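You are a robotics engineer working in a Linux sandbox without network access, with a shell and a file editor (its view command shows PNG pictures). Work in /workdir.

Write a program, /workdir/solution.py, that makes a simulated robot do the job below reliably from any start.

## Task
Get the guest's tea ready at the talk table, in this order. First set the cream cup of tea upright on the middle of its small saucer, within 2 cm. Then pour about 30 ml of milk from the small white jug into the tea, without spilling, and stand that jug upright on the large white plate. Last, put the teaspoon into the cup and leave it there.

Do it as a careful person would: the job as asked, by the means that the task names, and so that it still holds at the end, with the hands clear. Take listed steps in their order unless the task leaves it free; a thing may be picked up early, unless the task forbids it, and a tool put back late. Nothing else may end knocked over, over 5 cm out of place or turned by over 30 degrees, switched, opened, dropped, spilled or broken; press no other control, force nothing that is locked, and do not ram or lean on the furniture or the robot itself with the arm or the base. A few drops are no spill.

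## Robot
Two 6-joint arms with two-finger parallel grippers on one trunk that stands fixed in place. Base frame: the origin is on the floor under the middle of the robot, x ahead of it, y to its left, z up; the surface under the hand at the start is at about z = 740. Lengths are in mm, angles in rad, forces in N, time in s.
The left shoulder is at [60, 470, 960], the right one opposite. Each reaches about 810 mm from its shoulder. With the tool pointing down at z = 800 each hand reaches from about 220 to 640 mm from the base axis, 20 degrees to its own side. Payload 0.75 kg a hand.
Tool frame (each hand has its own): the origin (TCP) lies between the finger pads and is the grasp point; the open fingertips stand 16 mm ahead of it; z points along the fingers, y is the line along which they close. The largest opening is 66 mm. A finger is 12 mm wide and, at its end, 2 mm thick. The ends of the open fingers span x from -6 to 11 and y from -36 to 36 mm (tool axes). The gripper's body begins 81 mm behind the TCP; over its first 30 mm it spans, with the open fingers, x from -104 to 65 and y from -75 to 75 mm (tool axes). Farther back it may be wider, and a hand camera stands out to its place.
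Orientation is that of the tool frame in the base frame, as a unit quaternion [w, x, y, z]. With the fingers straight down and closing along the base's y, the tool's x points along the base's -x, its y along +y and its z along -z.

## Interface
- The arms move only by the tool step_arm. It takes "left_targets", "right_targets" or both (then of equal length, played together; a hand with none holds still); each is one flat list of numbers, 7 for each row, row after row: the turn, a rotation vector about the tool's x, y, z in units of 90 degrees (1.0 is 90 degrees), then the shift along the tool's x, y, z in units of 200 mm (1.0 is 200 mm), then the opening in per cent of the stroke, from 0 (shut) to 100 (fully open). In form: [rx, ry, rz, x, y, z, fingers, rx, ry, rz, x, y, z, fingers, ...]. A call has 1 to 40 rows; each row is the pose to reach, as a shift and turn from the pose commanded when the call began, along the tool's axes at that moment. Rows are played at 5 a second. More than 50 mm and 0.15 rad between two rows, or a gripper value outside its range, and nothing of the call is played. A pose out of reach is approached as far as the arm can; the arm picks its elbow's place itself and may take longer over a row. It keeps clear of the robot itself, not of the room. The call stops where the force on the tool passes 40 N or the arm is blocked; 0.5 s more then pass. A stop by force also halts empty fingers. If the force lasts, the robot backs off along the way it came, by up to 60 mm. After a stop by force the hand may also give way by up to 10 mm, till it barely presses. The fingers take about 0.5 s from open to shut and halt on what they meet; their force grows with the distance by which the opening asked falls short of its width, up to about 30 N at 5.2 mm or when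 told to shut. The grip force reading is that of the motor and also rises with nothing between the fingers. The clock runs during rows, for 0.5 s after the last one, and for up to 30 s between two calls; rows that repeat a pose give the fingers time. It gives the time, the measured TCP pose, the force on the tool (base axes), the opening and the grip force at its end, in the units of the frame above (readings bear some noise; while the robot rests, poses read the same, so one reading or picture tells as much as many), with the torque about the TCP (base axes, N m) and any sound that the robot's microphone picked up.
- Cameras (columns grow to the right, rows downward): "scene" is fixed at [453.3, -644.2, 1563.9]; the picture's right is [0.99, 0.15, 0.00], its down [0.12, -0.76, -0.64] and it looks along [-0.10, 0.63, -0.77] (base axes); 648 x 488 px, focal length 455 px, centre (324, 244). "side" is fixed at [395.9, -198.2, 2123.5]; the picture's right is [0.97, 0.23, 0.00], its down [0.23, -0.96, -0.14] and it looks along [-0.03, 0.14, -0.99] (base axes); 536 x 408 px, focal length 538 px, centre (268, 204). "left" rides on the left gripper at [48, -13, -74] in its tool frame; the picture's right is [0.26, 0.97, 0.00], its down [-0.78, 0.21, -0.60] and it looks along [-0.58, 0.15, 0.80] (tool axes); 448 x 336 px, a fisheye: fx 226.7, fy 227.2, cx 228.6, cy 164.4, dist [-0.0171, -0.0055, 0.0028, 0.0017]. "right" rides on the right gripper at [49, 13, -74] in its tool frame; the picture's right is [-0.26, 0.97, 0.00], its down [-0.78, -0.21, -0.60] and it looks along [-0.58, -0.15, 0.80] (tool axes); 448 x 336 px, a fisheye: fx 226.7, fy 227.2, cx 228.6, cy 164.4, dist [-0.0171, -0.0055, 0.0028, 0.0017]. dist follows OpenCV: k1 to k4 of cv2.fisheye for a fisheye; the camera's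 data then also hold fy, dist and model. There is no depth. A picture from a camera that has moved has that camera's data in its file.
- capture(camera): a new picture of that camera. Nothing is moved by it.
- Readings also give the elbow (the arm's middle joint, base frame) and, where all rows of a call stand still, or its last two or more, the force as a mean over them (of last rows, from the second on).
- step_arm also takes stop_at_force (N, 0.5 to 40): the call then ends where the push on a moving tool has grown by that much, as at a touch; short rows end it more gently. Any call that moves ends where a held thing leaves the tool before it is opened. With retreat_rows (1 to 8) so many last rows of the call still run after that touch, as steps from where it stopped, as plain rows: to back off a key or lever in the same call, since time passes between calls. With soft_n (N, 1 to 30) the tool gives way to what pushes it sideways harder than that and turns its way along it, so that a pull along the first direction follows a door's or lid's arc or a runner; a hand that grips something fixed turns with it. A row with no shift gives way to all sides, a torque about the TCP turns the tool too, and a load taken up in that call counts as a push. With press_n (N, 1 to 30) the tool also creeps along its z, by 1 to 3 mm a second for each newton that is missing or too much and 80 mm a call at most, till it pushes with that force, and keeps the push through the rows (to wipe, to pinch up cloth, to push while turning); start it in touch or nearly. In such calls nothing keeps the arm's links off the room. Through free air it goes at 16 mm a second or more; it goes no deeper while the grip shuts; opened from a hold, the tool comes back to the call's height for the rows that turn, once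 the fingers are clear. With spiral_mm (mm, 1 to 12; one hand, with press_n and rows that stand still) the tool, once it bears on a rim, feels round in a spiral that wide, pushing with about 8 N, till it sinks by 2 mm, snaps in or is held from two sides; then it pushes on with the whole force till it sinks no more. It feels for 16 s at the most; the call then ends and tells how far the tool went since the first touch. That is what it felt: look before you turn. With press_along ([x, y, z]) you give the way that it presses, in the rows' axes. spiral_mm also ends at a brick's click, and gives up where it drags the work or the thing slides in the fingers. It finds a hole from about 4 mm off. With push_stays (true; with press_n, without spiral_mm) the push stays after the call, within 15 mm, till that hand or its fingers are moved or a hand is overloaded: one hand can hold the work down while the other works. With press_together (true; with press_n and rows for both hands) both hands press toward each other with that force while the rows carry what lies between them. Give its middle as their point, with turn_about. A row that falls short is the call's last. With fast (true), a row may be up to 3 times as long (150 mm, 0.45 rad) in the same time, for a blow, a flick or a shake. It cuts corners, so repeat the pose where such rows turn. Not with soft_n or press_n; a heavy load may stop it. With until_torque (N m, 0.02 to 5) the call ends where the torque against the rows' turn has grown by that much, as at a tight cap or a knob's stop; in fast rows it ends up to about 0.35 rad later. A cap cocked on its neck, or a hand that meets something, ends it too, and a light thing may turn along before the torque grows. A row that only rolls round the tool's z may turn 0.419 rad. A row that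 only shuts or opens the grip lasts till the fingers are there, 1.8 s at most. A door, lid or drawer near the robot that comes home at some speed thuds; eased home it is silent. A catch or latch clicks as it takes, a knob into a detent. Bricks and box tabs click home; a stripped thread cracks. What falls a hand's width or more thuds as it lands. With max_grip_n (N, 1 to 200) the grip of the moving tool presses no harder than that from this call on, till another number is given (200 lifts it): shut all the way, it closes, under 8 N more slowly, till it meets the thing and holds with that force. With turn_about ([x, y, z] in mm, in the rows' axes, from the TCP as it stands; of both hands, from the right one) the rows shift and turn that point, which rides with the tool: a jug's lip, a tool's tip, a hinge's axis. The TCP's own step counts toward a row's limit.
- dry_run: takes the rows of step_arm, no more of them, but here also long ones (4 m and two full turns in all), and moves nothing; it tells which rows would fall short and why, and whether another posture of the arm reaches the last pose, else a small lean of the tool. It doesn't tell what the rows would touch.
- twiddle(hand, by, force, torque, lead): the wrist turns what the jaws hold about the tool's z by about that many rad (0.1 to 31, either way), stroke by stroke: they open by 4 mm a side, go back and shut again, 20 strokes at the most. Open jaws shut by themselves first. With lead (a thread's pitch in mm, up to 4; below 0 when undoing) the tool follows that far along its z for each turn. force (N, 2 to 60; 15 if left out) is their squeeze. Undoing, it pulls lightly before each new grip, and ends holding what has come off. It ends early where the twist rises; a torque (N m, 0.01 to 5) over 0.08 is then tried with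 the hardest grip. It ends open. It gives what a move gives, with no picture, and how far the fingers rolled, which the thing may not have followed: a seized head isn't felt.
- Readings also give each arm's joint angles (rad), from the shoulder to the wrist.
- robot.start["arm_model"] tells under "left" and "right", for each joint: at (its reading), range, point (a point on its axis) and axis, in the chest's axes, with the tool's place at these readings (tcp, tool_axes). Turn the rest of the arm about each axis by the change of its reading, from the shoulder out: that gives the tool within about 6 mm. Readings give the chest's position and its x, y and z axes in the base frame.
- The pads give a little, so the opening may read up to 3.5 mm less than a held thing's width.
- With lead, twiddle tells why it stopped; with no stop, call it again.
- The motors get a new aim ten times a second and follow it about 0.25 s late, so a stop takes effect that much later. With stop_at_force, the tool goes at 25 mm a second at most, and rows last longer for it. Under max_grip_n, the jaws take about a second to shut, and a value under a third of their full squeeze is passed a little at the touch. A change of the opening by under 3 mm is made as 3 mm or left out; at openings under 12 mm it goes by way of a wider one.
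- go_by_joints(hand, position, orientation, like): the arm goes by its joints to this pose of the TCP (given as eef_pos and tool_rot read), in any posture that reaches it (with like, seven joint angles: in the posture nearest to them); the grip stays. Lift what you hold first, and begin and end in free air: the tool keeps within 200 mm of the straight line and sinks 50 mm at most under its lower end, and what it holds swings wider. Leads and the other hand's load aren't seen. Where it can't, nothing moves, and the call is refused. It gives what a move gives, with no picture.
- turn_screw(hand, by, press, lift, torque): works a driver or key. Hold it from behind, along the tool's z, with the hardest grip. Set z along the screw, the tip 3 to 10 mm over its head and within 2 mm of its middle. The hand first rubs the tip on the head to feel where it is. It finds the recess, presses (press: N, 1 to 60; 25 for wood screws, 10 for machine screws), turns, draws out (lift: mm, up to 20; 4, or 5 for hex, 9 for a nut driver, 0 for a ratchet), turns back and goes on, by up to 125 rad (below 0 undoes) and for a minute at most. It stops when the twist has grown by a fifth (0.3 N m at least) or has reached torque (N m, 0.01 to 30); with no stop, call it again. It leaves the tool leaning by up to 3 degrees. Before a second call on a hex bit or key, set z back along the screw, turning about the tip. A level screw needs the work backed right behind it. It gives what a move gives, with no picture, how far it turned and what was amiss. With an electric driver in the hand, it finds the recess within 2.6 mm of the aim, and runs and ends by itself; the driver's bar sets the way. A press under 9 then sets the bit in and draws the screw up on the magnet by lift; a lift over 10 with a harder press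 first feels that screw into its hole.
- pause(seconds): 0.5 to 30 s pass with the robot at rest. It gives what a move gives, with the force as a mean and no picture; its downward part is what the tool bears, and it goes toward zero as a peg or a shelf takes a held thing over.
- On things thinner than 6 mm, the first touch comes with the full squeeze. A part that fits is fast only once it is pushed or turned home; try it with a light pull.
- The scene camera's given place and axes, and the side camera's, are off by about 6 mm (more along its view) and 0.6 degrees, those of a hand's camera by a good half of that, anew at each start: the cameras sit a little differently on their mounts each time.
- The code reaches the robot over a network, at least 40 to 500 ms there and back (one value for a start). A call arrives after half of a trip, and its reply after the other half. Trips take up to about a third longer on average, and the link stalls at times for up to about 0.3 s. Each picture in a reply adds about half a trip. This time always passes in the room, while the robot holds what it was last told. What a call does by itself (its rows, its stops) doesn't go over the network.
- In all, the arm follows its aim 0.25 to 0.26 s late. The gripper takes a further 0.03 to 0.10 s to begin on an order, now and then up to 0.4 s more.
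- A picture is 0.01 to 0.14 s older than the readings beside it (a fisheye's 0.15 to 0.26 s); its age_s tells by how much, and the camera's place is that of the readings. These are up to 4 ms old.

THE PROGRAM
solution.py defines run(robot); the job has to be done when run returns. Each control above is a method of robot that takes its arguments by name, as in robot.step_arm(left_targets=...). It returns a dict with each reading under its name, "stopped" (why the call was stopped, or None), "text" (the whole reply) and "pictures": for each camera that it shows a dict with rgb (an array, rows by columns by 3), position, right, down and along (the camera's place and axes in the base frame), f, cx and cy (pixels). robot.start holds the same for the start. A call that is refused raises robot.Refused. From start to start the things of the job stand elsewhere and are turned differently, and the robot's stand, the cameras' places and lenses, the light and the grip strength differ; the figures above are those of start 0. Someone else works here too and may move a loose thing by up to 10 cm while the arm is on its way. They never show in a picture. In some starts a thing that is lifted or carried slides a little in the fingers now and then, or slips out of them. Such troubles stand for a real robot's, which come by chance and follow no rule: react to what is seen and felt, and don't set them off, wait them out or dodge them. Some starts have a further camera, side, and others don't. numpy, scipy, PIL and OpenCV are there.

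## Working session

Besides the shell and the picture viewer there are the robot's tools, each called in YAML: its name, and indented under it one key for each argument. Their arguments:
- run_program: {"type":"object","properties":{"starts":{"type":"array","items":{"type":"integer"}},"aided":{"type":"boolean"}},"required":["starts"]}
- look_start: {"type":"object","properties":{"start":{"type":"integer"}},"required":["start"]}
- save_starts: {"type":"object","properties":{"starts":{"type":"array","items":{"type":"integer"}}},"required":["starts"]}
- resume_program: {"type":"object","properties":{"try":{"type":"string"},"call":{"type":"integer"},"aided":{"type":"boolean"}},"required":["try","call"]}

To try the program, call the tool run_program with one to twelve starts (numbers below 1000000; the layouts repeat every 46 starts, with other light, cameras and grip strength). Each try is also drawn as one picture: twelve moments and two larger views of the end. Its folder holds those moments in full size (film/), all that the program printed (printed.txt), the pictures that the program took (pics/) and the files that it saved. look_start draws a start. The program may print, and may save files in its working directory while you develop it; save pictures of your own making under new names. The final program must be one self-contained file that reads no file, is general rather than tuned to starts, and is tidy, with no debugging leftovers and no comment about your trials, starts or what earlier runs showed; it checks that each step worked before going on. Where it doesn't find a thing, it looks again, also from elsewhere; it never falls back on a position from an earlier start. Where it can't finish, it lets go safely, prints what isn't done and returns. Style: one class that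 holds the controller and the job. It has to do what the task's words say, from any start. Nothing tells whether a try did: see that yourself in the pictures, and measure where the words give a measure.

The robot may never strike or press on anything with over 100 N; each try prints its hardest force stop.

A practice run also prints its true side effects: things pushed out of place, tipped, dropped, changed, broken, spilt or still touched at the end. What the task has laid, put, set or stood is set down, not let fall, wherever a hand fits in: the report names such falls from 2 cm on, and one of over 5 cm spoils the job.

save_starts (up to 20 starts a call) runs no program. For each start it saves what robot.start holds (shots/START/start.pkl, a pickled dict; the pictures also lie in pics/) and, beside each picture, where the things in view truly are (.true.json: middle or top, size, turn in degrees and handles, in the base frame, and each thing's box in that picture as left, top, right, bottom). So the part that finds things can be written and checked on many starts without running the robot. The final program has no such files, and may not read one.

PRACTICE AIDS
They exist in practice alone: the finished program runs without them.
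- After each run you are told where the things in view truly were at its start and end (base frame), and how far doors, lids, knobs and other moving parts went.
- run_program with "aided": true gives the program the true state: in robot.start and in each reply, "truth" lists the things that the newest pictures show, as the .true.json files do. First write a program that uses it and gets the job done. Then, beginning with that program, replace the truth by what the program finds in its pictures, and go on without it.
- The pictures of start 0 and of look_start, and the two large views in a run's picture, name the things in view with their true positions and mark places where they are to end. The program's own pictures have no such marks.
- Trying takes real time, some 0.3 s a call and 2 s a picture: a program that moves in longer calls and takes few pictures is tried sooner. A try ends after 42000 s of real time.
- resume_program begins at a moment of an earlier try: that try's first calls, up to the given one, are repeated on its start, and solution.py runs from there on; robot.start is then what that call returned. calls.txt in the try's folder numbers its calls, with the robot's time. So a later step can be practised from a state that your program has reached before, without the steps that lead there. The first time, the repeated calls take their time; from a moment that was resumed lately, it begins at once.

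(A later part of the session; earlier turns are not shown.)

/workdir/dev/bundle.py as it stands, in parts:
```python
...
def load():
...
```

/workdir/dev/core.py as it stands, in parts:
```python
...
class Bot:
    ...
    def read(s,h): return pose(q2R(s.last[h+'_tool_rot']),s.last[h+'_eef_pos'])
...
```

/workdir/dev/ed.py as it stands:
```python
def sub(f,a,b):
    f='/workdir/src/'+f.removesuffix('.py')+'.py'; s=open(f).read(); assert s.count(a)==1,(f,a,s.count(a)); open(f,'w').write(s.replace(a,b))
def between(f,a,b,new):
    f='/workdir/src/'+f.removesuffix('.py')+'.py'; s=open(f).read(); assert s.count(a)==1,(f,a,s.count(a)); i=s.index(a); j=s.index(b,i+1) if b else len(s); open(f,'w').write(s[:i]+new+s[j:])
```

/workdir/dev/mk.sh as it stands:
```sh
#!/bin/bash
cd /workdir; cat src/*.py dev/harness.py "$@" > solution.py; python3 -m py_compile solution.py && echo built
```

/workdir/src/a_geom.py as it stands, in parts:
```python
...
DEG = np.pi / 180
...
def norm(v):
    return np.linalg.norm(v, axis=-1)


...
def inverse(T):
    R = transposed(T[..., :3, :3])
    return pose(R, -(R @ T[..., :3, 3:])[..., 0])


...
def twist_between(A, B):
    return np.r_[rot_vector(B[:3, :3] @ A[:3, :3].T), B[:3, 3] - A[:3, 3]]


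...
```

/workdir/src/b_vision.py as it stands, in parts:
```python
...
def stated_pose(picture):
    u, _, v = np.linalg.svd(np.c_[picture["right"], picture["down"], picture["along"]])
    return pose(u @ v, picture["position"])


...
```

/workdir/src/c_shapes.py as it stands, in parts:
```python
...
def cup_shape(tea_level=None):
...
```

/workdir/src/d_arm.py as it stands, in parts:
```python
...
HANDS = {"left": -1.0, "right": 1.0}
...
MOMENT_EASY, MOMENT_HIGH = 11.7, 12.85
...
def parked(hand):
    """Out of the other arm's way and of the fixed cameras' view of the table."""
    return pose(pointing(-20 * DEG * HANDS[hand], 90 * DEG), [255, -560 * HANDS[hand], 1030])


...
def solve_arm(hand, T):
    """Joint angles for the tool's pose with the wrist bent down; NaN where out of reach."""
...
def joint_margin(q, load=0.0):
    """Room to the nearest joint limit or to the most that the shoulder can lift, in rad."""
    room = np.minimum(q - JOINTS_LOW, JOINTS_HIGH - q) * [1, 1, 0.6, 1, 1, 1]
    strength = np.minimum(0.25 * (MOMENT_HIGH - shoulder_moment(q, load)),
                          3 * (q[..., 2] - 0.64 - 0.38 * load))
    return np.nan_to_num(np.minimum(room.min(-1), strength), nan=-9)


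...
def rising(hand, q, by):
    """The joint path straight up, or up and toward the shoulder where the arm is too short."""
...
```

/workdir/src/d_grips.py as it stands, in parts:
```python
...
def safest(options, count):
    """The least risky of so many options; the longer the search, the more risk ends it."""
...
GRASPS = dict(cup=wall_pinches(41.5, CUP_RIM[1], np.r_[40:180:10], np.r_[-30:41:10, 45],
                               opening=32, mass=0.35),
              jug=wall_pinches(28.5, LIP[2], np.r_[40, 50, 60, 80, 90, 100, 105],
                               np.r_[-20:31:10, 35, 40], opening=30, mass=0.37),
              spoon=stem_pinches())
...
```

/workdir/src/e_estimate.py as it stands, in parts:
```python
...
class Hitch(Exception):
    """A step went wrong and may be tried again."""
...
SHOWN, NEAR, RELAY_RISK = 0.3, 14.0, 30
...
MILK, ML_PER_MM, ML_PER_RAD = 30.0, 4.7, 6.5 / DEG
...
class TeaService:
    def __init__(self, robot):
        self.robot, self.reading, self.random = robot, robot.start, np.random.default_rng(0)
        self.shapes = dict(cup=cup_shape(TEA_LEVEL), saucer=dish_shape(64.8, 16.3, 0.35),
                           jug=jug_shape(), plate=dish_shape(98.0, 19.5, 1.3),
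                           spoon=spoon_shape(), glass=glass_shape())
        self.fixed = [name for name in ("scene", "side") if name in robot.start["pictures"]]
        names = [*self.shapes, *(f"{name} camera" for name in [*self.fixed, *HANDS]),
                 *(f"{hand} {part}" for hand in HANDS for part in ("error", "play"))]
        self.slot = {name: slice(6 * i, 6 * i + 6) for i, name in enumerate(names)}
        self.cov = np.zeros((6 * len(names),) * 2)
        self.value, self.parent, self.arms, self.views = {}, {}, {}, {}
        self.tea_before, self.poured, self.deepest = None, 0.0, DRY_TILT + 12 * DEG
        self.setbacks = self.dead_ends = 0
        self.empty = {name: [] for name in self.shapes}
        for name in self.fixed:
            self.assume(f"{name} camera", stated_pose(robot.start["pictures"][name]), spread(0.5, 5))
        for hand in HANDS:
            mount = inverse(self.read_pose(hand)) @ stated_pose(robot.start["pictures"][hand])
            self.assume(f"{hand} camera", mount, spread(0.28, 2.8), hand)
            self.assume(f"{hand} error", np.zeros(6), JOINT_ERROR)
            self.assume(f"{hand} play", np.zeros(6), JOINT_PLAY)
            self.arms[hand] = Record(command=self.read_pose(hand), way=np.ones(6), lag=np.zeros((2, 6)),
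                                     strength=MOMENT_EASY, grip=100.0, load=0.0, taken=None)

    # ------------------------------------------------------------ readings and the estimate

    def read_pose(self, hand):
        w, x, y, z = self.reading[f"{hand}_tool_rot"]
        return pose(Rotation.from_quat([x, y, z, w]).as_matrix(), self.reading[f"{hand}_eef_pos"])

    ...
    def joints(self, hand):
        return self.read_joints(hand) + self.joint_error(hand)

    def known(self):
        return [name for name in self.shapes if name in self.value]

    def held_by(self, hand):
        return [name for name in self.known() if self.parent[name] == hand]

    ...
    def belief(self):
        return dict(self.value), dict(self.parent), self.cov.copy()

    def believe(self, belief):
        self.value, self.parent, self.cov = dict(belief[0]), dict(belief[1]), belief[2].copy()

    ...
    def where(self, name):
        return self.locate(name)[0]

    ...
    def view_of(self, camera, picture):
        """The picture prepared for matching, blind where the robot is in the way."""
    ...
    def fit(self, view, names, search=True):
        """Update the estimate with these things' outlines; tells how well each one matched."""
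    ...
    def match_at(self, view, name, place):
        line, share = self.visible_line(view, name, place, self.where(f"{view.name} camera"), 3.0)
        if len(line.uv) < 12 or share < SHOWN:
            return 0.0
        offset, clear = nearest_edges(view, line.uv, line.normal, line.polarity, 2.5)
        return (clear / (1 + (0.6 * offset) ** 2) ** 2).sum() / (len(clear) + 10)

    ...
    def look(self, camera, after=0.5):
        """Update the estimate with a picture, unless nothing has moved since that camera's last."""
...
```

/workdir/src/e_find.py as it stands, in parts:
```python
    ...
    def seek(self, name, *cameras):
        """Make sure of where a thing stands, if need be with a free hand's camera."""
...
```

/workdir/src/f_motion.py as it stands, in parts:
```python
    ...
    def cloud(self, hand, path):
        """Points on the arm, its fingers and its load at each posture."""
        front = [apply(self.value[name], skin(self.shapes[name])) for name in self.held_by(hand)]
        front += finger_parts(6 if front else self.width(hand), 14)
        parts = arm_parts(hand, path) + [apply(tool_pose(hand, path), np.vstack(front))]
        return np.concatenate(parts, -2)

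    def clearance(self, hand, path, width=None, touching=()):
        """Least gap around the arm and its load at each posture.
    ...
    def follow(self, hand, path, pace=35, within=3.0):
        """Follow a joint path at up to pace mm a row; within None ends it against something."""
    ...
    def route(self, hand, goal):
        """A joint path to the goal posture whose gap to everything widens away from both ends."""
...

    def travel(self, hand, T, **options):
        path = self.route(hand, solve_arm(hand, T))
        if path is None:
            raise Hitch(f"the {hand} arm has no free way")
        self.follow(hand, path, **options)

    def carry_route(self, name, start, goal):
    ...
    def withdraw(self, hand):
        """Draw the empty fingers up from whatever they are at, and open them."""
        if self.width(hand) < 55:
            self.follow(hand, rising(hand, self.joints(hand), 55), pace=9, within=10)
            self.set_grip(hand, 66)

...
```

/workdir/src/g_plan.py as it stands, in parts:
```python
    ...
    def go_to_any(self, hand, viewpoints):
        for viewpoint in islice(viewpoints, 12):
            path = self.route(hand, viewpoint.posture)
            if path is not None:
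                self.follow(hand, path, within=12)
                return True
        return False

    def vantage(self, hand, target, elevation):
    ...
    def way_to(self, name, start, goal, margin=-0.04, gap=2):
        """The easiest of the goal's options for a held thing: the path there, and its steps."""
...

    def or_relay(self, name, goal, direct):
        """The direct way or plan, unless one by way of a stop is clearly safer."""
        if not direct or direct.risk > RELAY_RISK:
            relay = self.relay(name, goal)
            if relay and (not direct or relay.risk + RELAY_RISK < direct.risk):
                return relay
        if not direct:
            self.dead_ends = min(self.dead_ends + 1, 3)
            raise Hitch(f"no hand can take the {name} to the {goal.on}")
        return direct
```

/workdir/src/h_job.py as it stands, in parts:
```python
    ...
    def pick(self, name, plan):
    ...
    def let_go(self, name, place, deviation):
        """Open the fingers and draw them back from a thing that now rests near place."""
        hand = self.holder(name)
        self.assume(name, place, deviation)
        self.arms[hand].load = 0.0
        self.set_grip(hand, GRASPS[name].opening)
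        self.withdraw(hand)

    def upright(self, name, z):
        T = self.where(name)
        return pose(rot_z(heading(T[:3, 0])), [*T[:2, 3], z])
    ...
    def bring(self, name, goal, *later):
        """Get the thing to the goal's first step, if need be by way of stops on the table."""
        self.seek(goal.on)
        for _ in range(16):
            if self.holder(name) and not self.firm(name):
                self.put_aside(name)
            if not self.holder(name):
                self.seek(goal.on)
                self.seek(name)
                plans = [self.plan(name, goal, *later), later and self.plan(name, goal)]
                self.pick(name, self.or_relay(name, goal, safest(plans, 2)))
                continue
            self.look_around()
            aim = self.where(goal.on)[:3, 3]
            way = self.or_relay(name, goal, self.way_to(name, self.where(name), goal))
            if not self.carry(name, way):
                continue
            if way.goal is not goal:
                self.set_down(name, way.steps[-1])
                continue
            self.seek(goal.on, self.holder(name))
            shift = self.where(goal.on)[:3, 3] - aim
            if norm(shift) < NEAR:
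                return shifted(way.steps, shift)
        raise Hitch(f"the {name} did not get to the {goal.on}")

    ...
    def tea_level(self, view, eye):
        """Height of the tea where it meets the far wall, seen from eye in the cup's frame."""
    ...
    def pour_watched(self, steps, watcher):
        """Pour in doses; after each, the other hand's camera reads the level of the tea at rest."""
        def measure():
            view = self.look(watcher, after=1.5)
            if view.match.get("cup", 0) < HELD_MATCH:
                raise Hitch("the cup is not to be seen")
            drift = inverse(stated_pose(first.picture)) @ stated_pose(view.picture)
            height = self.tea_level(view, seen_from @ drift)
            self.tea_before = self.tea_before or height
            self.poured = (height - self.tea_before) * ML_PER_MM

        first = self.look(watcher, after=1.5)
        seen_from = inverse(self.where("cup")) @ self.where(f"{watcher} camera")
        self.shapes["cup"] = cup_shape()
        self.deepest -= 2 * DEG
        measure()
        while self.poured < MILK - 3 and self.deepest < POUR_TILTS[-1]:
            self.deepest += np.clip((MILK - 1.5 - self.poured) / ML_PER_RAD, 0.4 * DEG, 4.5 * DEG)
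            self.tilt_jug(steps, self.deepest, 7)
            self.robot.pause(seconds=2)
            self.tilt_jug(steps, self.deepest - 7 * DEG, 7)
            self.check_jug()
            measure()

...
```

View /workdir/dev/v.png

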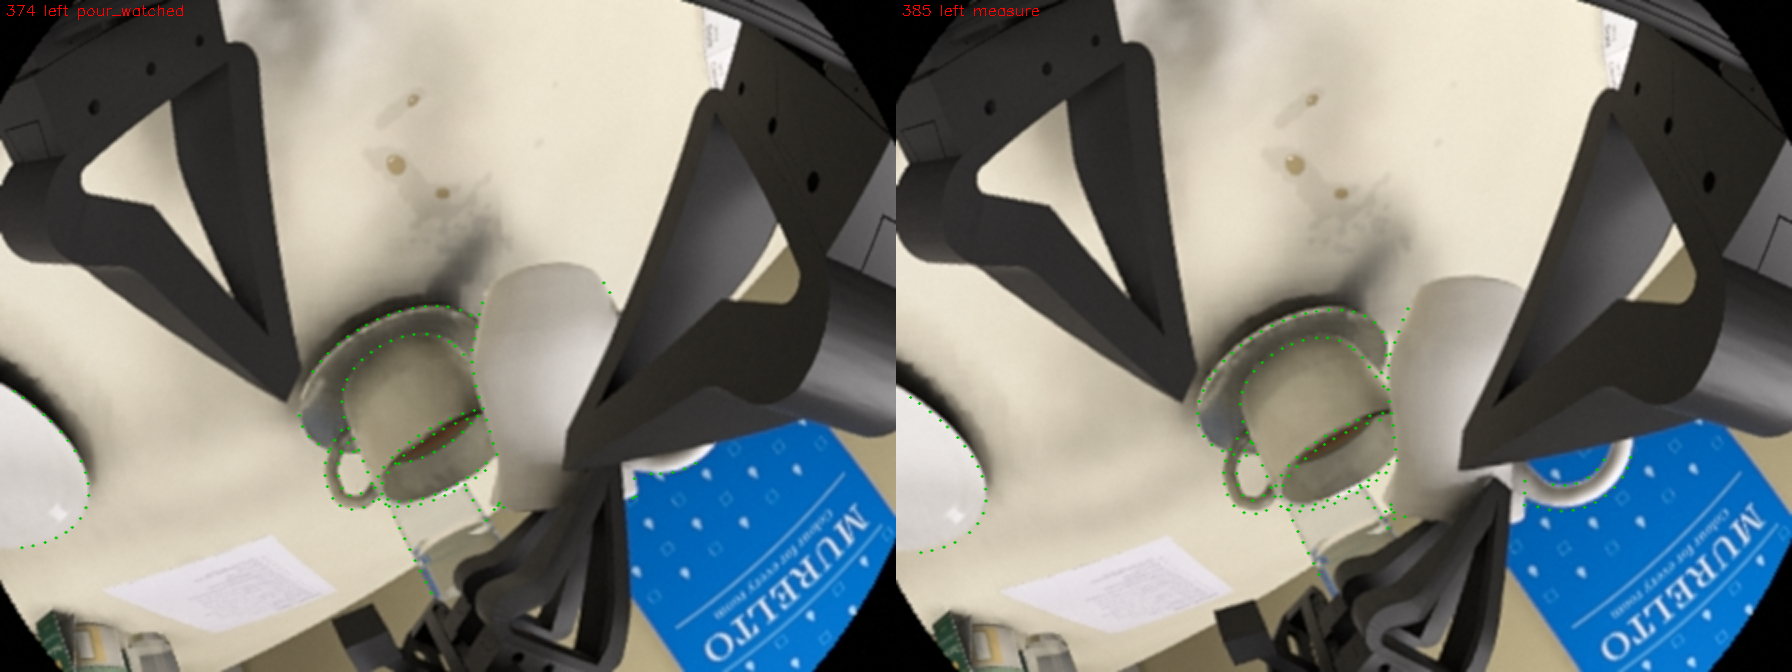

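View /workdir/runs/030_start7/film.png

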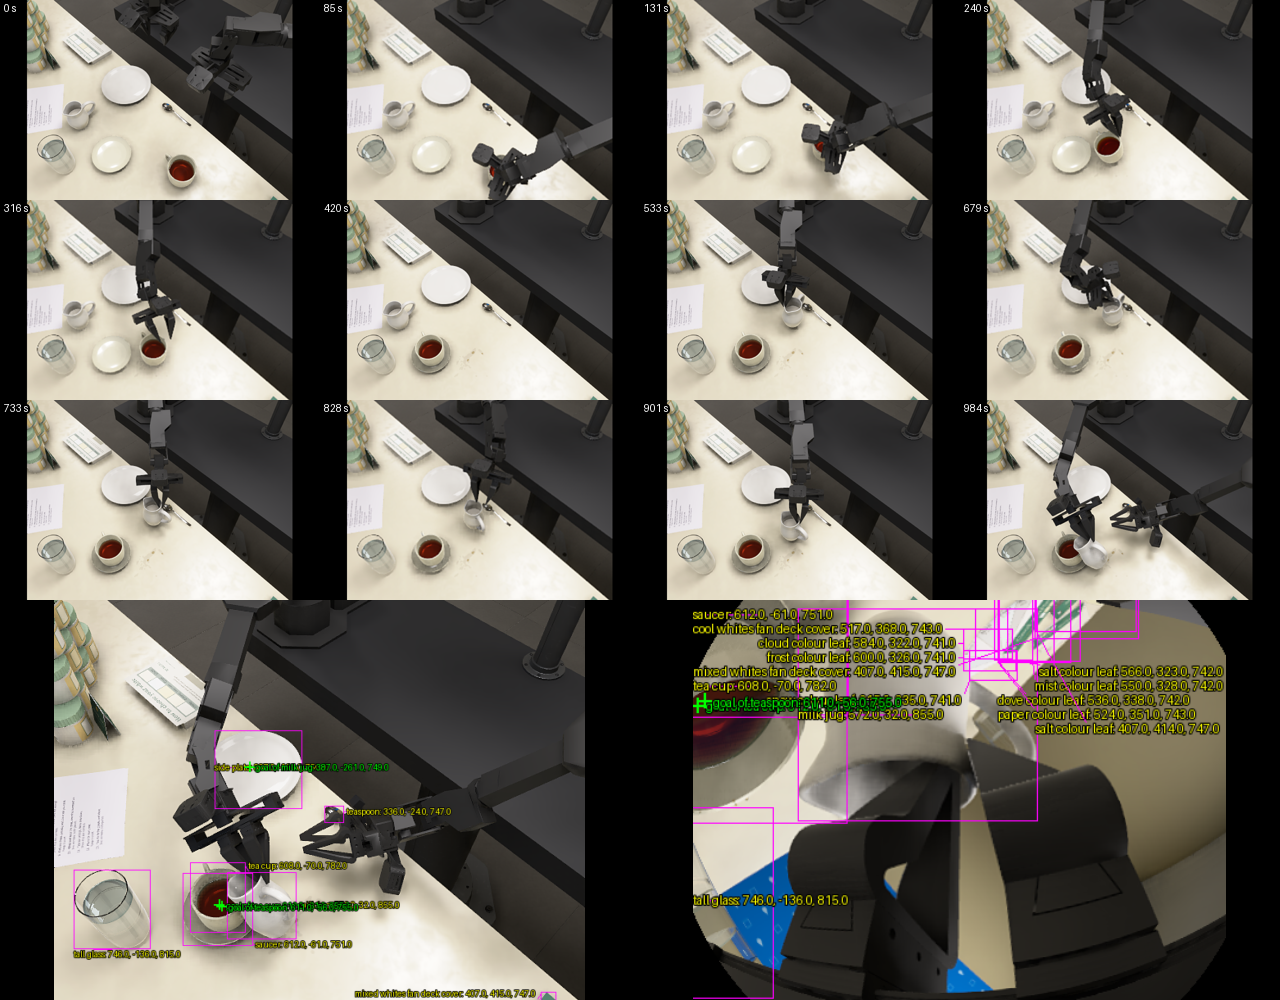

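```bash
cd /workdir/dev; export OMP_NUM_THREADS=1; cat lib.py; sed -n '/^75 CARRY/,/^152 RELAY/p' ../runs/030_start7/trace.txt | grep -v " side " | cut -c1-150; cat > st.py <<'E'
from lib import *
def state(run,call):
    L=pickle.load(open(f'/workdir/runs/{run}/log.pkl','rb')); j=TeaService(Record(start=L[0]['r']))
    for e in L[:call+1]:
        if 'left_eef_pos' in e['r']: j.reading=e['r']
        if 'belief' in e: j.believe(e['belief'])
    for h in HANDS: j.arms[h].load=sum(GRASPS[n].mass for n in j.held_by(h))
    return j,L
E
cat > m1.py <<'E'
from st import *
j,L=state('030_start7',387); h='left'; q=j.joints(h); print(q,j.where(h)[:3,3],j.where(h)[:3,2],'clear',j.clearance(h,q[None]),'margin',joint_margin(q))
other=cKDTree(j.cloud('right',j.joints('right')))
for swing in(0,.15,.3,.5,-.15):
  for rise in (0,50,100,160,230):
    t=q-swing*np.eye(6)[0]; P=np.vstack([np.linspace(q,t,6 if swing else 0),rising(h,t,rise)]); ap=other.query(j.cloud(h,P)[:,::2],distance_upper_bound=80)[0].min(1)-25
    print(swing,rise,len(P),f'clear {j.clearance(h,P).min():.0f} apart {ap.min():.0f} start {ap[0]:.0f}',end=' | ')
    M=np.linspace(P[-1],solve_arm(h,parked(h)),30); print(f'mid clear {j.clearance(h,M).min():.0f} apart {other.query(j.cloud(h,M)[:,::2],distance_upper_bound=80)[0].min()-25:.0f}')
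print(j.route(h,solve_arm(h,parked(h))) is None)
E
python3 m1.py
```

```text
import sys,glob,pickle,time,json
def source(): return ''.join(open(f).read() for f in sorted(glob.glob('/workdir/src/*.py')))
exec(compile(source(),'src','exec'))
import vis
from vis import draw,sheet
np.set_printoptions(suppress=True,linewidth=200,precision=2)
NAMES={'cup':'tea cup','saucer':'saucer','jug':'milk jug','plate':'side plate','spoon':'teaspoon','glass':'tall glass'}
def tpose(t):
    off={'milk jug':18,'tea cup':13.8}.get(t['name'],0); R=rot_z(np.radians(t['yaw']))
    return pose(R,np.r_[t['centre'][:2],t['foot_top_z'][0]]-R[:,0]*off)
def true_poses(s):
    T=vis.truths(s%46); return {k:tpose(T[n]) for k,n in NAMES.items() if n in T}
def overlay(job,view,size=None,box=None):
    L=job.sightings(view,job.known()); pic=dict(view.picture); rgb=pic['rgb'].copy()
    e=cv2.morphologyEx(view.blind.astype(np.uint8),cv2.MORPH_GRADIENT,np.ones((2,2)))>0; rgb[e]=(0,160,255); pic['rgb']=rgb
    h,w=rgb.shape[:2]; return draw(pic,[(l.uv,(0,0,255)) for l in L.values()] or [(np.zeros((1,2)),(0,0,0))],box=box or (w/2,h/2,w/2),size=size or w)
75 CARRY cup [611.5 -60.5 771.1] risk64
79 right check_hold cup45 sau40 | cup [510.3  12.3 786.4] y-98 t10.3 | d[-0.7  1.3  0.4] y-98 t10 w3.0
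81 scene check_hold cup69 sau70 jug80 pla75 spo47 gla76 | cup [511.4  12.5 786.5] y-98 t10.6 | d[0.4 0.5 0.5] y-98 t11 
86 right check_hold cup46 sau39 | cup [506.7  22.1 778. ] y-99 t3.5 | d[0.7 1.1 1. ] y-98 t3 w2.9
91 right set_down cup67 sau28 | cup [505.   24.1 776.6] y-100 t0.1 | d[-0.   1.1 -0.4] y-98 t0 w65.8
95 scene confirm cup79 sau66 jug80 pla86 spo60 gla77 | cup [505.8  23.2 776.6] y-99 t0.2 | d[ 0.8  0.2 -0.4] y-98 t0 
95 RELAY cup
95 PICK cup right sector-110 az170 pitch45 xz-0.7 risk39
102 right confirm cup65 sau42 | cup [506.   23.2 776.7] y-99 t0.2 | d[ 1.   0.2 -0.3] y-98 t0 w65.8
110 right confirm cup49 sau17 | cup [506.   23.2 776.7] y-99 t0.2 | d[ 1.   0.2 -0.3] y-98 t0 w31.9
115 right pick cup49 sau22 | cup [506.   23.2 776.8] y-99 t0.1 | d[ 1.   0.2 -0.2] y-98 t0 w31.9
120 right check_hold cup49 sau25 | cup [501.7  20.6 788.7] y-100 t4.9 | d[0.7 0.6 0.7] y-100 t5 w5.8
122 scene check_hold cup79 sau70 jug80 pla79 spo54 gla77 | cup [502.1  21.1 788.8] y-100 t4.7 | d[1.1 0.1 0.8] y-99 t5 
124 RELAY cup
124 CARRY cup [611.7 -60.1 771.1] risk56
129 right check_hold cup50 sau7 gla46 | cup [608.4 -70.2 799.1] y-101 t2.9 | d[-0.6 -1.2 -1.9] y-101 t3 w5.2
131 scene check_hold cup74 sau47 jug81 pla78 spo59 gla77 | cup [608.9 -70.1 799. ] y-101 t3.0 | d[-0.1 -1.1 -3. ] y-101 t3 
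139 right check_hold cup53 sau15 gla52 | cup [605.6 -74.6 786. ] y-105 t0.7 | d[-0.4 -1.6 -2. ] y-105 t0 w5.2
143 right check_hold cup52 sau10 gla56 | cup [607.5 -72.5 779.5] y-105 t0.4 | d[ 0.5 -2.5 -2.5] y-105 t1 w5.2
148 right set_down cup62 sau11 gla49 | cup [607.2 -72.2 780.3] y-104 t0.4 | d[-0.8 -2.2 -1.7] y-105 t0 w66.0
152 scene confirm cup77 sau41 jug79 pla86 spo60 gla77 | cup [608.  -71.6 779.8] y-104 t0.1 | d[-0.  -1.6 -2.2] y-105 t0 
152 RELAY jug
[ 1.02  0.81  1.71 -2.53  0.95 -1.08] [458.29  -1.57 862.37] [ 0.86 -0.51 -0.09] clear [25.38] margin 0.07152397358390594
0 0 6 clear 25 apart 28 start 28 | mid clear -8 apart -6
0 50 6 clear 25 apart 11 start 28 | mid clear 4 apart 11
0 100 6 clear 25 apart -7 start 28 | mid clear 14 apart -7
0 160 6 clear 25 apart -5 start 28 | mid clear 21 apart 14
0 230 6 clear 25 apart -3 start 28 | mid clear 30 apart 52
0.15 0 12 clear 10 apart -12 start 28 | mid clear -16 apart -21
0.15 50 12 clear 10 apart -12 start 28 | mid clear -4 apart -12
0.15 100 12 clear 10 apart -12 start 28 | mid clear 8 apart 21
0.15 160 12 clear 10 apart -12 start 28 | mid clear 21 apart 33
0.15 230 12 clear 10 apart -12 start 28 | mid clear 30 apart inf
0.3 0 12 clear 5 apart -17 start 28 | mid clear -27 apart 11
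0.3 50 12 clear 5 apart -17 start 28 | mid clear -19 apart 7
0.3 100 12 clear 5 apart -17 start 28 | mid clear -5 apart 26
0.3 160 12 clear 5 apart -17 start 28 | mid clear 13 apart inf
0.3 230 12 clear 5 apart -17 start 28 | mid clear 31 apart inf
0.5 0 12 clear 5 apart -20 start 28 | mid clear -54 apart inf
0.5 50 12 clear 5 apart -20 start 28 | mid clear -43 apart inf
0.5 100 12 clear 5 apart -20 start 28 | mid clear -27 apart inf
0.5 160 12 clear 5 apart -20 start 28 | mid clear -4 apart inf
0.5 230 12 clear 5 apart -20 start 28 | mid clear 35 apart inf
-0.15 0 12 clear 14 apart 25 start 28 | mid clear -5 apart 19
-0.15 50 12 clear 14 apart 25 start 28 | mid clear 4 apart 6
-0.15 100 12 clear 14 apart 25 start 28 | mid clear 12 apart 12
-0.15 160 12 clear 14 apart 25 start 28 | mid clear 21 apart 39
-0.15 230 12 clear 14 apart 25 start 28 | mid clear 30 apart inf
True
```

```bash
cd /workdir/dev; export OMP_NUM_THREADS=1; cat > m2.py <<'E'
from st import *
j,L=state('030_start7',385); j.shapes['cup']=cup_shape()
pic=L[385]['r']['pictures']['left']; v=j.view_of('left',pic); E0=L[374]['eye']
print('stated drift',twist_between(stated_pose(L[374]['r']['pictures']['left']),stated_pose(pic))*[57,57,57,1,1,1])
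print('prior eye',twist_between(E0,j.where('left camera'))*[57,57,57,1,1,1],'post eye',twist_between(E0,L[385]['eye'])*[57,57,57,1,1,1])
print('prior match',{k:round(j.match_at(v,k,j.where(k)),2) for k in j.known()})
b=j.belief()
for t in range(4):
    j.believe(b); m=j.fit(v,j.known(),search=t>0); print({k:round(x,2) for k,x in m.items()},twist_between(E0,j.where('left camera'))*[57,57,57,1,1,1])
# frozen-eye match in all pours
for d in sorted(glob.glob('/workdir/runs/0[23][067]_*')):
    try: L=pickle.load(open(d+'/log.pkl','rb'))
    except FileNotFoundError: continue
    I=[i for i,e in enumerate(L) if 'tea_eye' in e and 'belief' in e]; out=[]
    if not I: continue
    j=TeaService(Record(start=L[0]['r'])); j.shapes['cup']=cup_shape()
    for i in I:
        e=L[i]; j.reading=L[i-1]['r']; j.believe(e['belief']); c=e['args']['camera']; v=j.view_of(c,e['r']['pictures'][c])
        out.append(f"{100*j.match_at(v,'cup',j.where(c+' camera')@inverse(e['tea_eye'])):.0f}/{100*e['match'].get('cup',0):.0f}")
    print(d[14:],' '.join(out))
E
python3 m2.py
```

```text
stated drift [ 0.03 -0.1  -0.07 -0.4  -0.6  -1.7 ]
prior eye [ 0.18  0.09 -0.04 -0.31 -0.49 -2.79] post eye [ 0.23  0.04 -0.02 -0.65 -0.68 -2.66]
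prior match {'cup': np.float64(0.42), 'saucer': np.float64(0.26), 'jug': np.float64(0.36), 'plate': np.float64(0.32), 'spoon': 0.0, 'glass': 0.0}
{'cup': np.float64(0.28), 'saucer': np.float64(0.15), 'jug': np.float64(0.39), 'plate': np.float64(0.18), 'glass': np.float64(0.52)} [ 0.23  0.04 -0.02 -0.65 -0.68 -2.66]
{'cup': np.float64(0.28), 'saucer': np.float64(0.15), 'jug': np.float64(0.39), 'plate': np.float64(0.18), 'glass': np.float64(0.52)} [ 0.23  0.04 -0.02 -0.65 -0.68 -2.66]
{'cup': np.float64(0.28), 'saucer': np.float64(0.15), 'jug': np.float64(0.39), 'plate': np.float64(0.18), 'glass': np.float64(0.52)} [ 0.23  0.04 -0.02 -0.65 -0.68 -2.66]
{'cup': np.float64(0.28), 'saucer': np.float64(0.15), 'jug': np.float64(0.39), 'plate': np.float64(0.18), 'glass': np.float64(0.52)} [ 0.23  0.04 -0.02 -0.65 -0.68 -2.66]Traceback (most recent call last):
  File "/workdir/dev/m2.py", line 16, in <module>
    j=TeaService(Record(start=L[0]['r'])); j.shapes['cup']=cup_shape()
  File "src", line 765, in __init__
KeyError: 'right'
```

```bash
cd /workdir/dev; export OMP_NUM_THREADS=1; python3 - <<'E'
s=open('m2.py').read(); i=s.index('j,L=state'); k=s.index('# frozen')
s=s[:i]+s[k:]; s=s.replace("if not I: continue","if not I or 'right' not in L[0]['r']['pictures']: continue").replace("'/workdir/runs/0[23][067]_*'","'/workdir/runs/0[23][0167]_*'")
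open('m2.py','w').write(s)
E
python3 m2.py
```

```text
021_start1 63/55 63/51 64/54 64/52 64/54 64/52 62/52 61/52
021_start16 48/41 46/30 50/40 45/31 47/49 47/47 50/47
021_start20 69/64 68/60 70/48 72/55 69/61 70/55 70/61
021_start34 55/49 54/43 54/30 50/34 51/40 53/34 54/31 53/36
021_start7 42/32 45/32 45/31 45/31 44/31 44/35 45/33 45/33
021_start9 55/48 55/42 55/44 54/46 57/42 57/49 58/49
026_start11 71/66 69/56 71/54 73/62 72/60 69/60 63/54 64/38 66/49 64/50
026_start14 71/65 69/54 68/54 66/54 62/46 62/33
026_start2 67/61
026_start3 76/69 75/68 73/65 73/61 67/55 67/49
026_start8 67/59 62/52 61/43 60/44 58/40 57/43
027_start10 67/59 66/54 65/53 61/49 56/44 55/50 53/51
027_start13 50/42 52/29 54/32 56/34 54/38
027_start2 63/51 66/59 60/44 65/50 63/52 62/49
027_start26 67/56 66/57 61/53 62/51 62/48
027_start6 58/51 52/43 55/44 54/48 51/43
030_start11 70/65 67/62 64/43 68/54 69/61
030_start13 63/55 65/47 63/49 66/52 65/53
030_start15 50/39 50/43 50/40 50/34 48/36
030_start2 64/56 60/50 65/55 61/50 62/52 62/54
030_start5 58/52 59/46 60/51 63/58 62/41 60/57
030_start7 56/46
```

```bash
cd /workdir/dev; export OMP_NUM_THREADS=1; cat k1.py; python3 k1.py 030_start11 right 96 166 0.37 | cut -c1-170; sed -n '/^71 PICK/,/^183 PICK/p' ../runs/030_start11/trace.txt | grep " right " | cut -c1-150
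```

```text
from lib import *
np.set_printoptions(suppress=True,linewidth=220,precision=2)
L=pickle.load(open(glob.glob('/workdir/runs/'+sys.argv[1])[0]+'/log.pkl','rb')); h=sys.argv[2]; a,b=int(sys.argv[3]),int(sys.argv[4]); load=float(sys.argv[5]) if len(sys.argv)>5 else .35
def rp(r): w,x,y,z=r[h+'_tool_rot']; return pose(Rotation.from_quat([x,y,z,w]).as_matrix(),r[h+'_eef_pos'])
cmd=rp(L[0]['r'])
for i,e in enumerate(L):
    r=e['r']; A=e['args']
    if h+'_targets' in A:
        row=np.array(A[h+'_targets'][-7:]); cmd=cmd@pose(rot(row[:3]*np.pi/2),row[3:6]*200); c=solve_arm(h,cmd)
        if r['stopped']: cmd=rp(r)
    if a<=i<=b and e['call']!='capture' and (h+'_targets' in A or e['call']=='pause'):
        q=np.delete(r[h+'_joint angles'],2)
        print(i,e['call'][:4],len(A.get(h+'_targets',[]))//7,f"{r['time_s']:.0f}",np.round(r[h+'_eef_pos']),'q',q,'q-c',np.round((q-c)/DEG,1),'F',np.round(r[h+'_contact_force']),'w',r[h+'_grip_width'],f"M{shoulder_moment(q,load):.1f}",'STOP'*bool(r['stopped']))
96 step 3 250 [562. -26. 845.] q [ 0.61  0.92  0.98  0.63  0.72 -0.94] q-c [-0.1  0.3 -0.8 -0.1  0.4  0.3] F [-17. -12.   3.] w 6.1 M12.6 
97 step 10 252 [558. -28. 863.] q [ 0.61  0.89  0.99  0.61  0.75 -0.91] q-c [-0.   3.1  0.7  0.2 -0.2  0.2] F [  4.   2. -12.] w 5.0 M12.5 
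98 step 2 254 [558. -28. 863.] q [ 0.61  0.89  0.99  0.6   0.75 -0.9 ] q-c [ 0.   0.9  0.  -0.2  0.3  0.3] F [-6. -5. -3.] w 5.0 M12.5 
99 paus 0 255 [558. -28. 863.] q [ 0.61  0.89  0.99  0.6   0.75 -0.9 ] q-c [ 0.   0.9  0.  -0.2  0.3  0.3] F [-7. -6. -3.] w 5.0 M12.5 
101 paus 0 258 [558. -28. 863.] q [ 0.61  0.89  0.99  0.6   0.76 -0.9 ] q-c [ 0.   0.9 -0.  -0.2  0.4  0.3] F [-7. -5. -3.] w 5.0 M12.5 
103 paus 0 260 [557. -28. 862.] q [ 0.61  0.89  0.99  0.6   0.76 -0.9 ] q-c [ 0.   0.9 -0.  -0.3  0.4  0.3] F [-5. -4. -3.] w 5.0 M12.5 
105 step 10 293 [554. -31. 860.] q [ 0.61  0.88  0.99  0.56  0.78 -0.83] q-c [-0.3  5.3  0.2  0.4  0.2 -0.4] F [ 27.  18. -21.] w 5.0 M12.5 
106 step 8 294 [553. -29. 860.] q [ 0.62  0.88  0.99  0.56  0.77 -0.82] q-c [-0.5  3.4 -4.5 -0.5  5.3 -0.9] F [ 3.  4. -2.] w 5.0 M12.5 STOP
107 paus 0 295 [553. -29. 859.] q [ 0.62  0.88  0.99  0.56  0.77 -0.82] q-c [-0.5  3.4 -4.5 -0.5  5.4 -0.9] F [ 2.  3. -2.] w 5.0 M12.5 
109 paus 0 298 [553. -30. 859.] q [ 0.62  0.88  1.    0.56  0.77 -0.82] q-c [-0.5  3.4 -4.4 -0.5  5.5 -0.9] F [-6. -4. -1.] w 5.0 M12.5 
111 paus 0 300 [553. -30. 858.] q [ 0.62  0.88  1.    0.56  0.77 -0.82] q-c [-0.5  3.4 -4.4 -0.4  5.5 -0.9] F [-5. -4. -3.] w 5.0 M12.5 
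113 step 13 304 [551. -30. 857.] q [ 0.62  0.88  1.    0.54  0.77 -0.8 ] q-c [-1.6  6.2  0.2  4.3  1.  -2.9] F [-3. -0. -2.] w 5.0 M12.5 STOP
114 paus 0 305 [551. -30. 857.] q [ 0.62  0.88  1.    0.54  0.77 -0.8 ] q-c [-1.6  6.2  0.2  4.3  1.  -2.9] F [-4. -1. -2.] w 5.0 M12.5 
116 paus 0 308 [551. -30. 856.] q [ 0.62  0.88  1.    0.54  0.77 -0.8 ] q-c [-1.6  6.2  0.2  4.3  1.  -2.9] F [-4. -1. -2.] w 5.0 M12.5 
118 paus 0 310 [552. -31. 855.] q [ 0.62  0.88  1.    0.53  0.77 -0.8 ] q-c [-1.6  6.3  0.2  4.   1.  -2.9] F [-3. -3. -2.] w 5.0 M12.5 
120 step 10 314 [546. -25. 849.] q [ 0.64  0.88  1.03  0.54  0.72 -0.8 ] q-c [-0.2 -0.2 -0.6 -0.4  0.1 -0.2] F [12.  7.  4.] w 5.4 M12.4 
121 paus 0 316 [546. -25. 849.] q [ 0.64  0.88  1.03  0.54  0.72 -0.8 ] q-c [-0.2 -0.2 -0.6 -0.4  0.1 -0.2] F [10.  6.  4.] w 5.4 M12.4 
123 step 3 319 [545. -26. 848.] q [ 0.64  0.88  1.03  0.54  0.72 -0.8 ] q-c [-0.2 -0.2 -0.4 -0.6  0.2  0.1] F [-5. -4.  0.] w 30.2 M12.4 
124 step 15 322 [547. -23. 932.] q [ 0.64  0.77  0.96  0.47  0.84 -0.71] q-c [-0.1  1.8 -0.3 -0.4  0.3  0.1] F [ 0. -0. -8.] w 30.2 M12.3 
125 step 5 324 [543. -25. 913.] q [ 0.64  0.79  0.98  0.47  0.84 -0.71] q-c [-0.1 -1.4  0.5  0.1 -0.4 -0.5] F [1. 1. 4.] w 30.2 M12.3 
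126 step 4 326 [548. -25. 906.] q [ 0.64  0.81  0.98  0.46  0.82 -0.7 ] q-c [-0.1 -0.9  0.2 -0.5 -0.   0.1] F [-9. -8.  2.] w 30.2 M12.3 
127 step 3 328 [548. -25. 906.] q [ 0.64  0.81  0.98  0.46  0.82 -0.7 ] q-c [-0.1 -0.9  0.2 -0.5 -0.   0.1] F [-16. -12.   0.] w 65.9 M12.3 
128 paus 0 329 [548. -25. 906.] q [ 0.64  0.81  0.98  0.46  0.82 -0.7 ] q-c [-0.1 -0.9  0.2 -0.5 -0.   0.1] F [-15. -11.   0.] w 65.9 M12.3 
130 step 23 335 [ 506. -397. 1070.] q [ 0.05  0.13  1.42  0.26  1.33 -0.38] q-c [-0.7  0.7  0.6  1.3 -0.6 -1.2] F [16.  2.  4.] w 65.9 M8.0 
131 step 23 341 [ 264. -559. 1031.] q [-0.46 -0.46  2.12  0.06  1.47 -0.08] q-c [-1.6 -0.5 -0.   1.6 -0.  -1.9] F [ 1. -2.  6.] w 65.9 M3.0 
132 paus 0 342 [ 264. -559. 1030.] q [-0.46 -0.46  2.12  0.06  1.47 -0.08] q-c [-1.6 -0.5  0.1  1.6 -0.1 -1.9] F [ 2. -2.  6.] w 65.9 M3.0 
134 step 22 378 [ 520. -352. 1054.] q [ 0.13  0.16  1.45  0.32  1.21 -0.43] q-c [-0.9 -1.   0.6  0.7  0.2 -0.7] F [-14.  -3.  -4.] w 65.9 M8.3 
135 step 22 383 [537. -18. 913.] q [ 0.65  0.75  1.08  0.55  0.73 -0.8 ] q-c [-0.  -0.8 -0.6 -0.4  0.3 -0.1] F [2. 2. 5.] w 65.9 M12.1 
136 step 4 384 [534. -17. 908.] q [ 0.66  0.75  1.09  0.55  0.72 -0.8 ] q-c [-0.2 -0.7 -0.4 -0.2  0.  -0.1] F [3. 2. 4.] w 65.9 M12.1 
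137 step 4 386 [537. -21. 909.] q [ 0.65  0.75  1.09  0.56  0.72 -0.81] q-c [ 0.2 -0.7 -0.4 -0.5  0.2  0.4] F [-12.  -8.   1.] w 65.9 M12.1 
138 paus 0 387 [537. -21. 908.] q [ 0.65  0.75  1.09  0.56  0.72 -0.81] q-c [ 0.2 -0.7 -0.4 -0.5  0.2  0.4] F [-12.  -8.   2.] w 65.9 M12.1 
140 step 3 391 [537. -21. 908.] q [ 0.65  0.76  1.09  0.56  0.73 -0.81] q-c [ 0.2 -0.6 -0.5 -0.5  0.4  0.4] F [-13.  -9.   1.] w 29.9 M12.1 
141 step 10 394 [542. -24. 876.] q [ 0.64  0.8   1.12  0.61  0.65 -0.87] q-c [ 0.1 -0.6 -0.9 -0.7  0.5  0.5] F [0. 1. 5.] w 29.9 M12.2 
142 step 4 395 [541. -24. 873.] q [ 0.64  0.8   1.13  0.61  0.65 -0.88] q-c [ 0.  -0.6 -0.6 -0.6  0.4  0.3] F [2. 1. 5.] w 29.9 M12.2 
143 paus 0 396 [541. -24. 873.] q [ 0.64  0.8   1.13  0.61  0.65 -0.88] q-c [ 0.  -0.6 -0.6 -0.5  0.4  0.3] F [0. 1. 4.] w 29.9 M12.2 
145 step 12 402 [542. -24. 847.] q [ 0.64  0.84  1.15  0.67  0.59 -0.95] q-c [ 0.  -0.7 -0.7 -0.2  0.4  0.1] F [1. 2. 6.] w 29.9 M12.2 
146 step 4 403 [542. -25. 844.] q [ 0.64  0.84  1.16  0.67  0.59 -0.95] q-c [ 0.  -0.7 -0.5 -0.1  0.2 -0. ] F [-1. -1.  4.] w 29.9 M12.2 
147 paus 0 404 [542. -25. 844.] q [ 0.64  0.84  1.16  0.67  0.59 -0.95] q-c [ 0.  -0.7 -0.5 -0.1  0.2 -0. ] F [-2. -1.  4.] w 29.9 M12.2 
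149 step 4 407 [542. -25. 843.] q [ 0.64  0.84  1.16  0.68  0.59 -0.95] q-c [ 0.  -0.7 -0.5 -1.   0.2  1. ] F [-3. -2.  3.] w 29.9 M12.2 
150 step 3 408 [542. -26. 843.] q [ 0.64  0.84  1.16  0.68  0.59 -0.95] q-c [-0.1 -0.7 -0.5 -0.9  0.2  0.9] F [-3. -3.  5.] w 6.5 M12.2 
151 step 10 411 [541. -29. 858.] q [ 0.64  0.81  1.15  0.61  0.63 -0.89] q-c [-0.2  2.7  0.5 -0.3  0.  -0. ] F [  2.   1. -13.] w 5.0 M12.2 
152 step 4 413 [541. -26. 864.] q [ 0.64  0.81  1.14  0.64  0.63 -0.9 ] q-c [-0.2  2.6  0.5 -1.   0.1  1. ] F [  3.   2. -12.] w 5.0 M12.2 
153 step 2 414 [541. -27. 861.] q [ 0.64  0.81  1.15  0.63  0.63 -0.9 ] q-c [ 0.1  0.8  0.4 -0.6 -0.   0.3] F [ 3.  3. -6.] w 5.0 M12.2 
154 paus 0 415 [541. -28. 861.] q [ 0.64  0.81  1.15  0.63  0.63 -0.9 ] q-c [ 0.   0.8  0.4 -0.6 -0.   0.3] F [ 2.  3. -6.] w 5.0 M12.2 
156 paus 0 418 [541. -28. 862.] q [ 0.64  0.81  1.15  0.63  0.63 -0.9 ] q-c [ 0.   0.7  0.4 -0.7 -0.   0.3] F [ 2.  2. -6.] w 5.0 M12.2 
158 paus 0 420 [541. -28. 862.] q [ 0.64  0.81  1.15  0.63  0.63 -0.9 ] q-c [ 0.   0.7  0.4 -0.7  0.1  0.3] F [ 2.  2. -6.] w 5.0 M12.1 
160 step 31 458 [ 519. -136.  863.] q [ 0.48  0.6   1.48  0.67  0.72 -1.31] q-c [ 0.   2.1  0.   0.3 -0.  -0. ] F [ 17.  10. -10.] w 5.0 M10.6 
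161 step 2 459 [ 519. -136.  863.] q [ 0.48  0.6   1.48  0.67  0.72 -1.31] q-c [ 0.   0.6  0.2 -0.2  0.1 -0. ] F [ 8.  4. -4.] w 5.0 M10.6 
162 paus 0 460 [ 519. -136.  863.] q [ 0.48  0.6   1.48  0.67  0.72 -1.31] q-c [ 0.   0.6  0.2 -0.2  0.1 -0. ] F [ 8.  4. -5.] w 5.0 M10.6 
164 paus 0 463 [ 518. -137.  863.] q [ 0.48  0.6   1.48  0.67  0.72 -1.31] q-c [ 0.   0.6  0.3 -0.2 -0.  -0. ] F [ 7.  3. -5.] w 5.0 M10.6 
166 paus 0 465 [ 518. -137.  863.] q [ 0.48  0.6   1.48  0.67  0.72 -1.31] q-c [ 0.   0.6  0.3 -0.2 -0.  -0. ] F [ 5.  3. -4.] w 5.0 M10.6 
71 PICK jug right sector67 az-10 pitch50 xz-0.6 risk66
80 right confirm cup43 jug59 gla32 | jug [584.3 -15.9 789.9] y81 t0.0 | d[-2.7 -2.9 -0.1] y81 t0 w65.9
88 right confirm cup60 sau10 jug49 gla33 | jug [584.2 -16.  789.9] y81 t0.0 | d[-2.8 -3.  -0.1] y81 t0 w29.9
95 right pick cup51 sau19 jug53 gla30 | jug [584.2 -15.9 789.9] y81 t0.0 | d[-2.8 -2.9 -0.1] y81 t0 w29.9
100 right check_hold cup56 sau15 jug53 gla39 | jug [577.  -14.8 805.4] y80 t6.3 | d[-2.  -2.8 -0.6] y81 t7 w5.0
106 HITCH the right arm stopped: stopped in row 3 (right hand): the force on the tool passed its limit at 40 N (the readings are from after the stop);
108 right check_hold cup57 sau18 jug47 gla41 | jug [571.7 -19.  800.8] y78 t6.5 | d[-2.3 -3.  -1.2] y79 t7 w5.0
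115 right check_hold cup56 sau18 jug50 gla36 | jug [570.2 -20.1 798.3] y78 t6.0 | d[-2.8 -3.1 -0.7] y78 t6 w5.0
122 right check_hold cup51 sau14 jug54 gla37 | jug [566.1 -16.3 790.7] y79 t3.6 | d[-2.9 -3.3 -1.3] y78 t4 w5.4
129 right set_down cup56 sau6 jug64 gla46 | jug [564.7 -15.  790.3] y78 t0.2 | d[-2.3 -3.   0.3] y78 t0 w65.9
133 PICK jug right sector67 az-10 pitch50 xz-0.6 risk58
139 right confirm cup55 jug63 gla42 | jug [564.7 -15.1 790.1] y78 t0.2 | d[-2.3 -3.1  0.1] y78 t0 w65.9
144 right confirm cup58 sau8 jug49 gla33 | jug [564.9 -15.  790.1] y78 t0.3 | d[-2.1 -3.   0.1] y78 t0 w29.9
148 right pick cup43 sau9 jug51 gla51 | jug [564.8 -15.1 790. ] y78 t0.3 | d[-2.2 -3.1  0. ] y78 t0 w29.9
155 right check_hold cup57 sau11 jug54 gla36 | jug [561.1 -13.1 806.7] y78 t8.0 | d[-2.9 -3.1 -0.3] y78 t8 w5.0
163 right check_hold cup64 sau57 jug53 spo61 gla34 | jug [ 537.8 -123.3  809.2] y90 t0.1 | d[-3.2 -3.3  0.2] y90 t1 w5.0
171 right check_hold cup60 sau59 jug56 spo57 gla36 | jug [ 541.5 -120.2  799.6] y89 t0.7 | d[-3.5 -3.2  0.6] y90 t1 w5.0
174 right check_hold cup58 sau56 jug56 spo54 gla43 | jug [ 540.3 -121.   791. ] y90 t1.1 | d[-2.7 -2.  -0. ] y90 t1 w5.0
179 right set_down cup69 sau57 jug61 spo63 gla45 | jug [ 539.9 -119.9  789.5] y90 t0.3 | d[-3.1 -1.9 -0.5] y89 t0 w65.9
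183 PICK jug right sector52 az-30 pitch70 xz-0.3 risk3
```

```bash
cd /workdir; cat > /tmp/e.py <<'E'
import sys; sys.path.insert(0,'/workdir/dev')
from ed import *
between('h_job','        def measure():','        while self.poured < MILK - 3','''        def measure():
            view = self.look(watcher, after=1.5)
            eye = seen_from @ inverse(stated_pose(first.picture)) @ stated_pose(view.picture)
            matches.append(self.match_at(view, "cup", self.where(f"{watcher} camera") @ inverse(eye)))
            if matches[-1] < max(0.6 * matches[0], 0.25):
                raise Hitch("the cup is not to be seen")
            height = self.tea_level(view, eye)
            self.tea_before = self.tea_before or height
            self.poured = (height - self.tea_before) * ML_PER_MM

        first, matches = self.look(watcher, after=1.5), []
        seen_from = inverse(self.where("cup")) @ self.where(f"{watcher} camera")
        self.shapes["cup"] = cup_shape()
        self.deepest -= 2 * DEG
        measure()
''')
sub('f_motion','''    def travel(self, hand, T, **options):
        path = self.route(hand, solve_arm(hand, T))
        if path is None:
            raise Hitch(f"the {hand} arm has no free way")
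        self.follow(hand, path, **options)
''','''    def travel(self, hand, T, within, otherwise=None):
        path = self.route(hand, solve_arm(hand, T))
        if path is None and otherwise is None:
            raise Hitch(f"the {hand} arm has no free way")
        self.follow(hand, otherwise if path is None else path, within=within)
''')
sub('f_motion','''        self.withdraw(hand)
        if norm(twist_between(self.where(hand), parked(hand))) > 60:
            self.travel(hand, parked(hand), within=25)
''','''        way_back, self.arms[hand].way_back = self.arms[hand].way_back, None
        self.withdraw(hand)
        if norm(twist_between(self.where(hand), parked(hand))) > 60:
            self.travel(hand, parked(hand), 25, way_back)
''')
sub('g_plan','''                self.follow(hand, path, within=12)
                return True
''','''                self.follow(hand, path, within=12)
                self.arms[hand].way_back = path[::-1]
                return True
''')
between('e_estimate','            self.arms[hand] = Record(','\n    # -----','''            self.arms[hand] = Record(command=self.read_pose(hand), way=np.ones(6), lag=np.zeros((2, 6)),
                                     strength=MOMENT_EASY, grip=100.0, load=0.0,
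                                     taken=None, way_back=None)
''')
between('g_plan','    def or_relay','        if not direct:\n            self.dead_ends','''    def or_relay(self, name, goal, direct, picks):
        """The direct way or plan, unless one by way of a stop is safer; each pick raises the bar."""
        worth = RELAY_RISK * (1 + picks)
        if not direct or direct.risk > worth:
            relay = self.relay(name, goal)
            if relay and (not direct or relay.risk + worth < direct.risk):
                return relay
''')
sub('h_job','''        self.seek(goal.on)
        for _ in range(16):
''','''        self.seek(goal.on)
        picks = 0
        for _ in range(16):
''')
sub('h_job','''                self.pick(name, self.or_relay(name, goal, safest(plans, 2)))
''','''                self.pick(name, self.or_relay(name, goal, safest(plans, 2), picks))
                picks += 1
''')
sub('h_job','self.way_to(name, self.where(name), goal))','self.way_to(name, self.where(name), goal), picks)')
E
python3 /tmp/e.py; grep -n "self.travel(" src/*.py; sed -n '/def pour_watched/,/def pour_milk/p' src/h_job.py
```

```text
src/f_motion.py:198:            self.travel(hand, parked(hand), 25, way_back)
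src/h_job.py:33:        self.travel(hand, above(HOVER), within=6)
    def pour_watched(self, steps, watcher):
        """Pour in doses; after each, the other hand's camera reads the level of the tea at rest."""
        def measure():
            view = self.look(watcher, after=1.5)
            eye = seen_from @ inverse(stated_pose(first.picture)) @ stated_pose(view.picture)
            matches.append(self.match_at(view, "cup", self.where(f"{watcher} camera") @ inverse(eye)))
            if matches[-1] < max(0.6 * matches[0], 0.25):
                raise Hitch("the cup is not to be seen")
            height = self.tea_level(view, eye)
            self.tea_before = self.tea_before or height
            self.poured = (height - self.tea_before) * ML_PER_MM

        first, matches = self.look(watcher, after=1.5), []
        seen_from = inverse(self.where("cup")) @ self.where(f"{watcher} camera")
        self.shapes["cup"] = cup_shape()
        self.deepest -= 2 * DEG
        measure()
        while self.poured < MILK - 3 and self.deepest < POUR_TILTS[-1]:
            self.deepest += np.clip((MILK - 1.5 - self.poured) / ML_PER_RAD, 0.4 * DEG, 4.5 * DEG)
            self.tilt_jug(steps, self.deepest, 7)
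            self.robot.pause(seconds=2)
            self.tilt_jug(steps, self.deepest - 7 * DEG, 7)
            self.check_jug()
            measure()

    def pour_milk(self):
```

```bash
cd /workdir; dev/mk.sh; cp -r src old/src_031; cd dev; OMP_NUM_THREADS=1 timeout 500 python3 dry.py "[0,13]" "[0,101]" | cut -c1-200
```

```text
built
0 0 cup:l60 jug:r70 watch250/25 m0.22 side45 spoon:r90 top41 q1.15 M11.8 n55 251s cpu16 
13 0 cup:l50 jug:r70 jug:l55 watch205/43 m0.12 side130 jug:r60 spoon:l80 top38 q1.01 M12.0 n86 375s cpu70 
0 101 [saucer->404,-62] cup:l60 jug:r80 watch250/25 m0.38 side55 slide8 aside40 jug:r80 spoon:r90 top50 q0.92 M11.7 n68 289s cpu11 
13 101 [plate->355,-272] cup:l50 slide13 aside40 cup:l50 jug:r55 jug:l55 watch250/30 m0.11 side-50 jug:r70 spoon:l80 top38 q0.79 M12.0 n125 450s cpu209 
```

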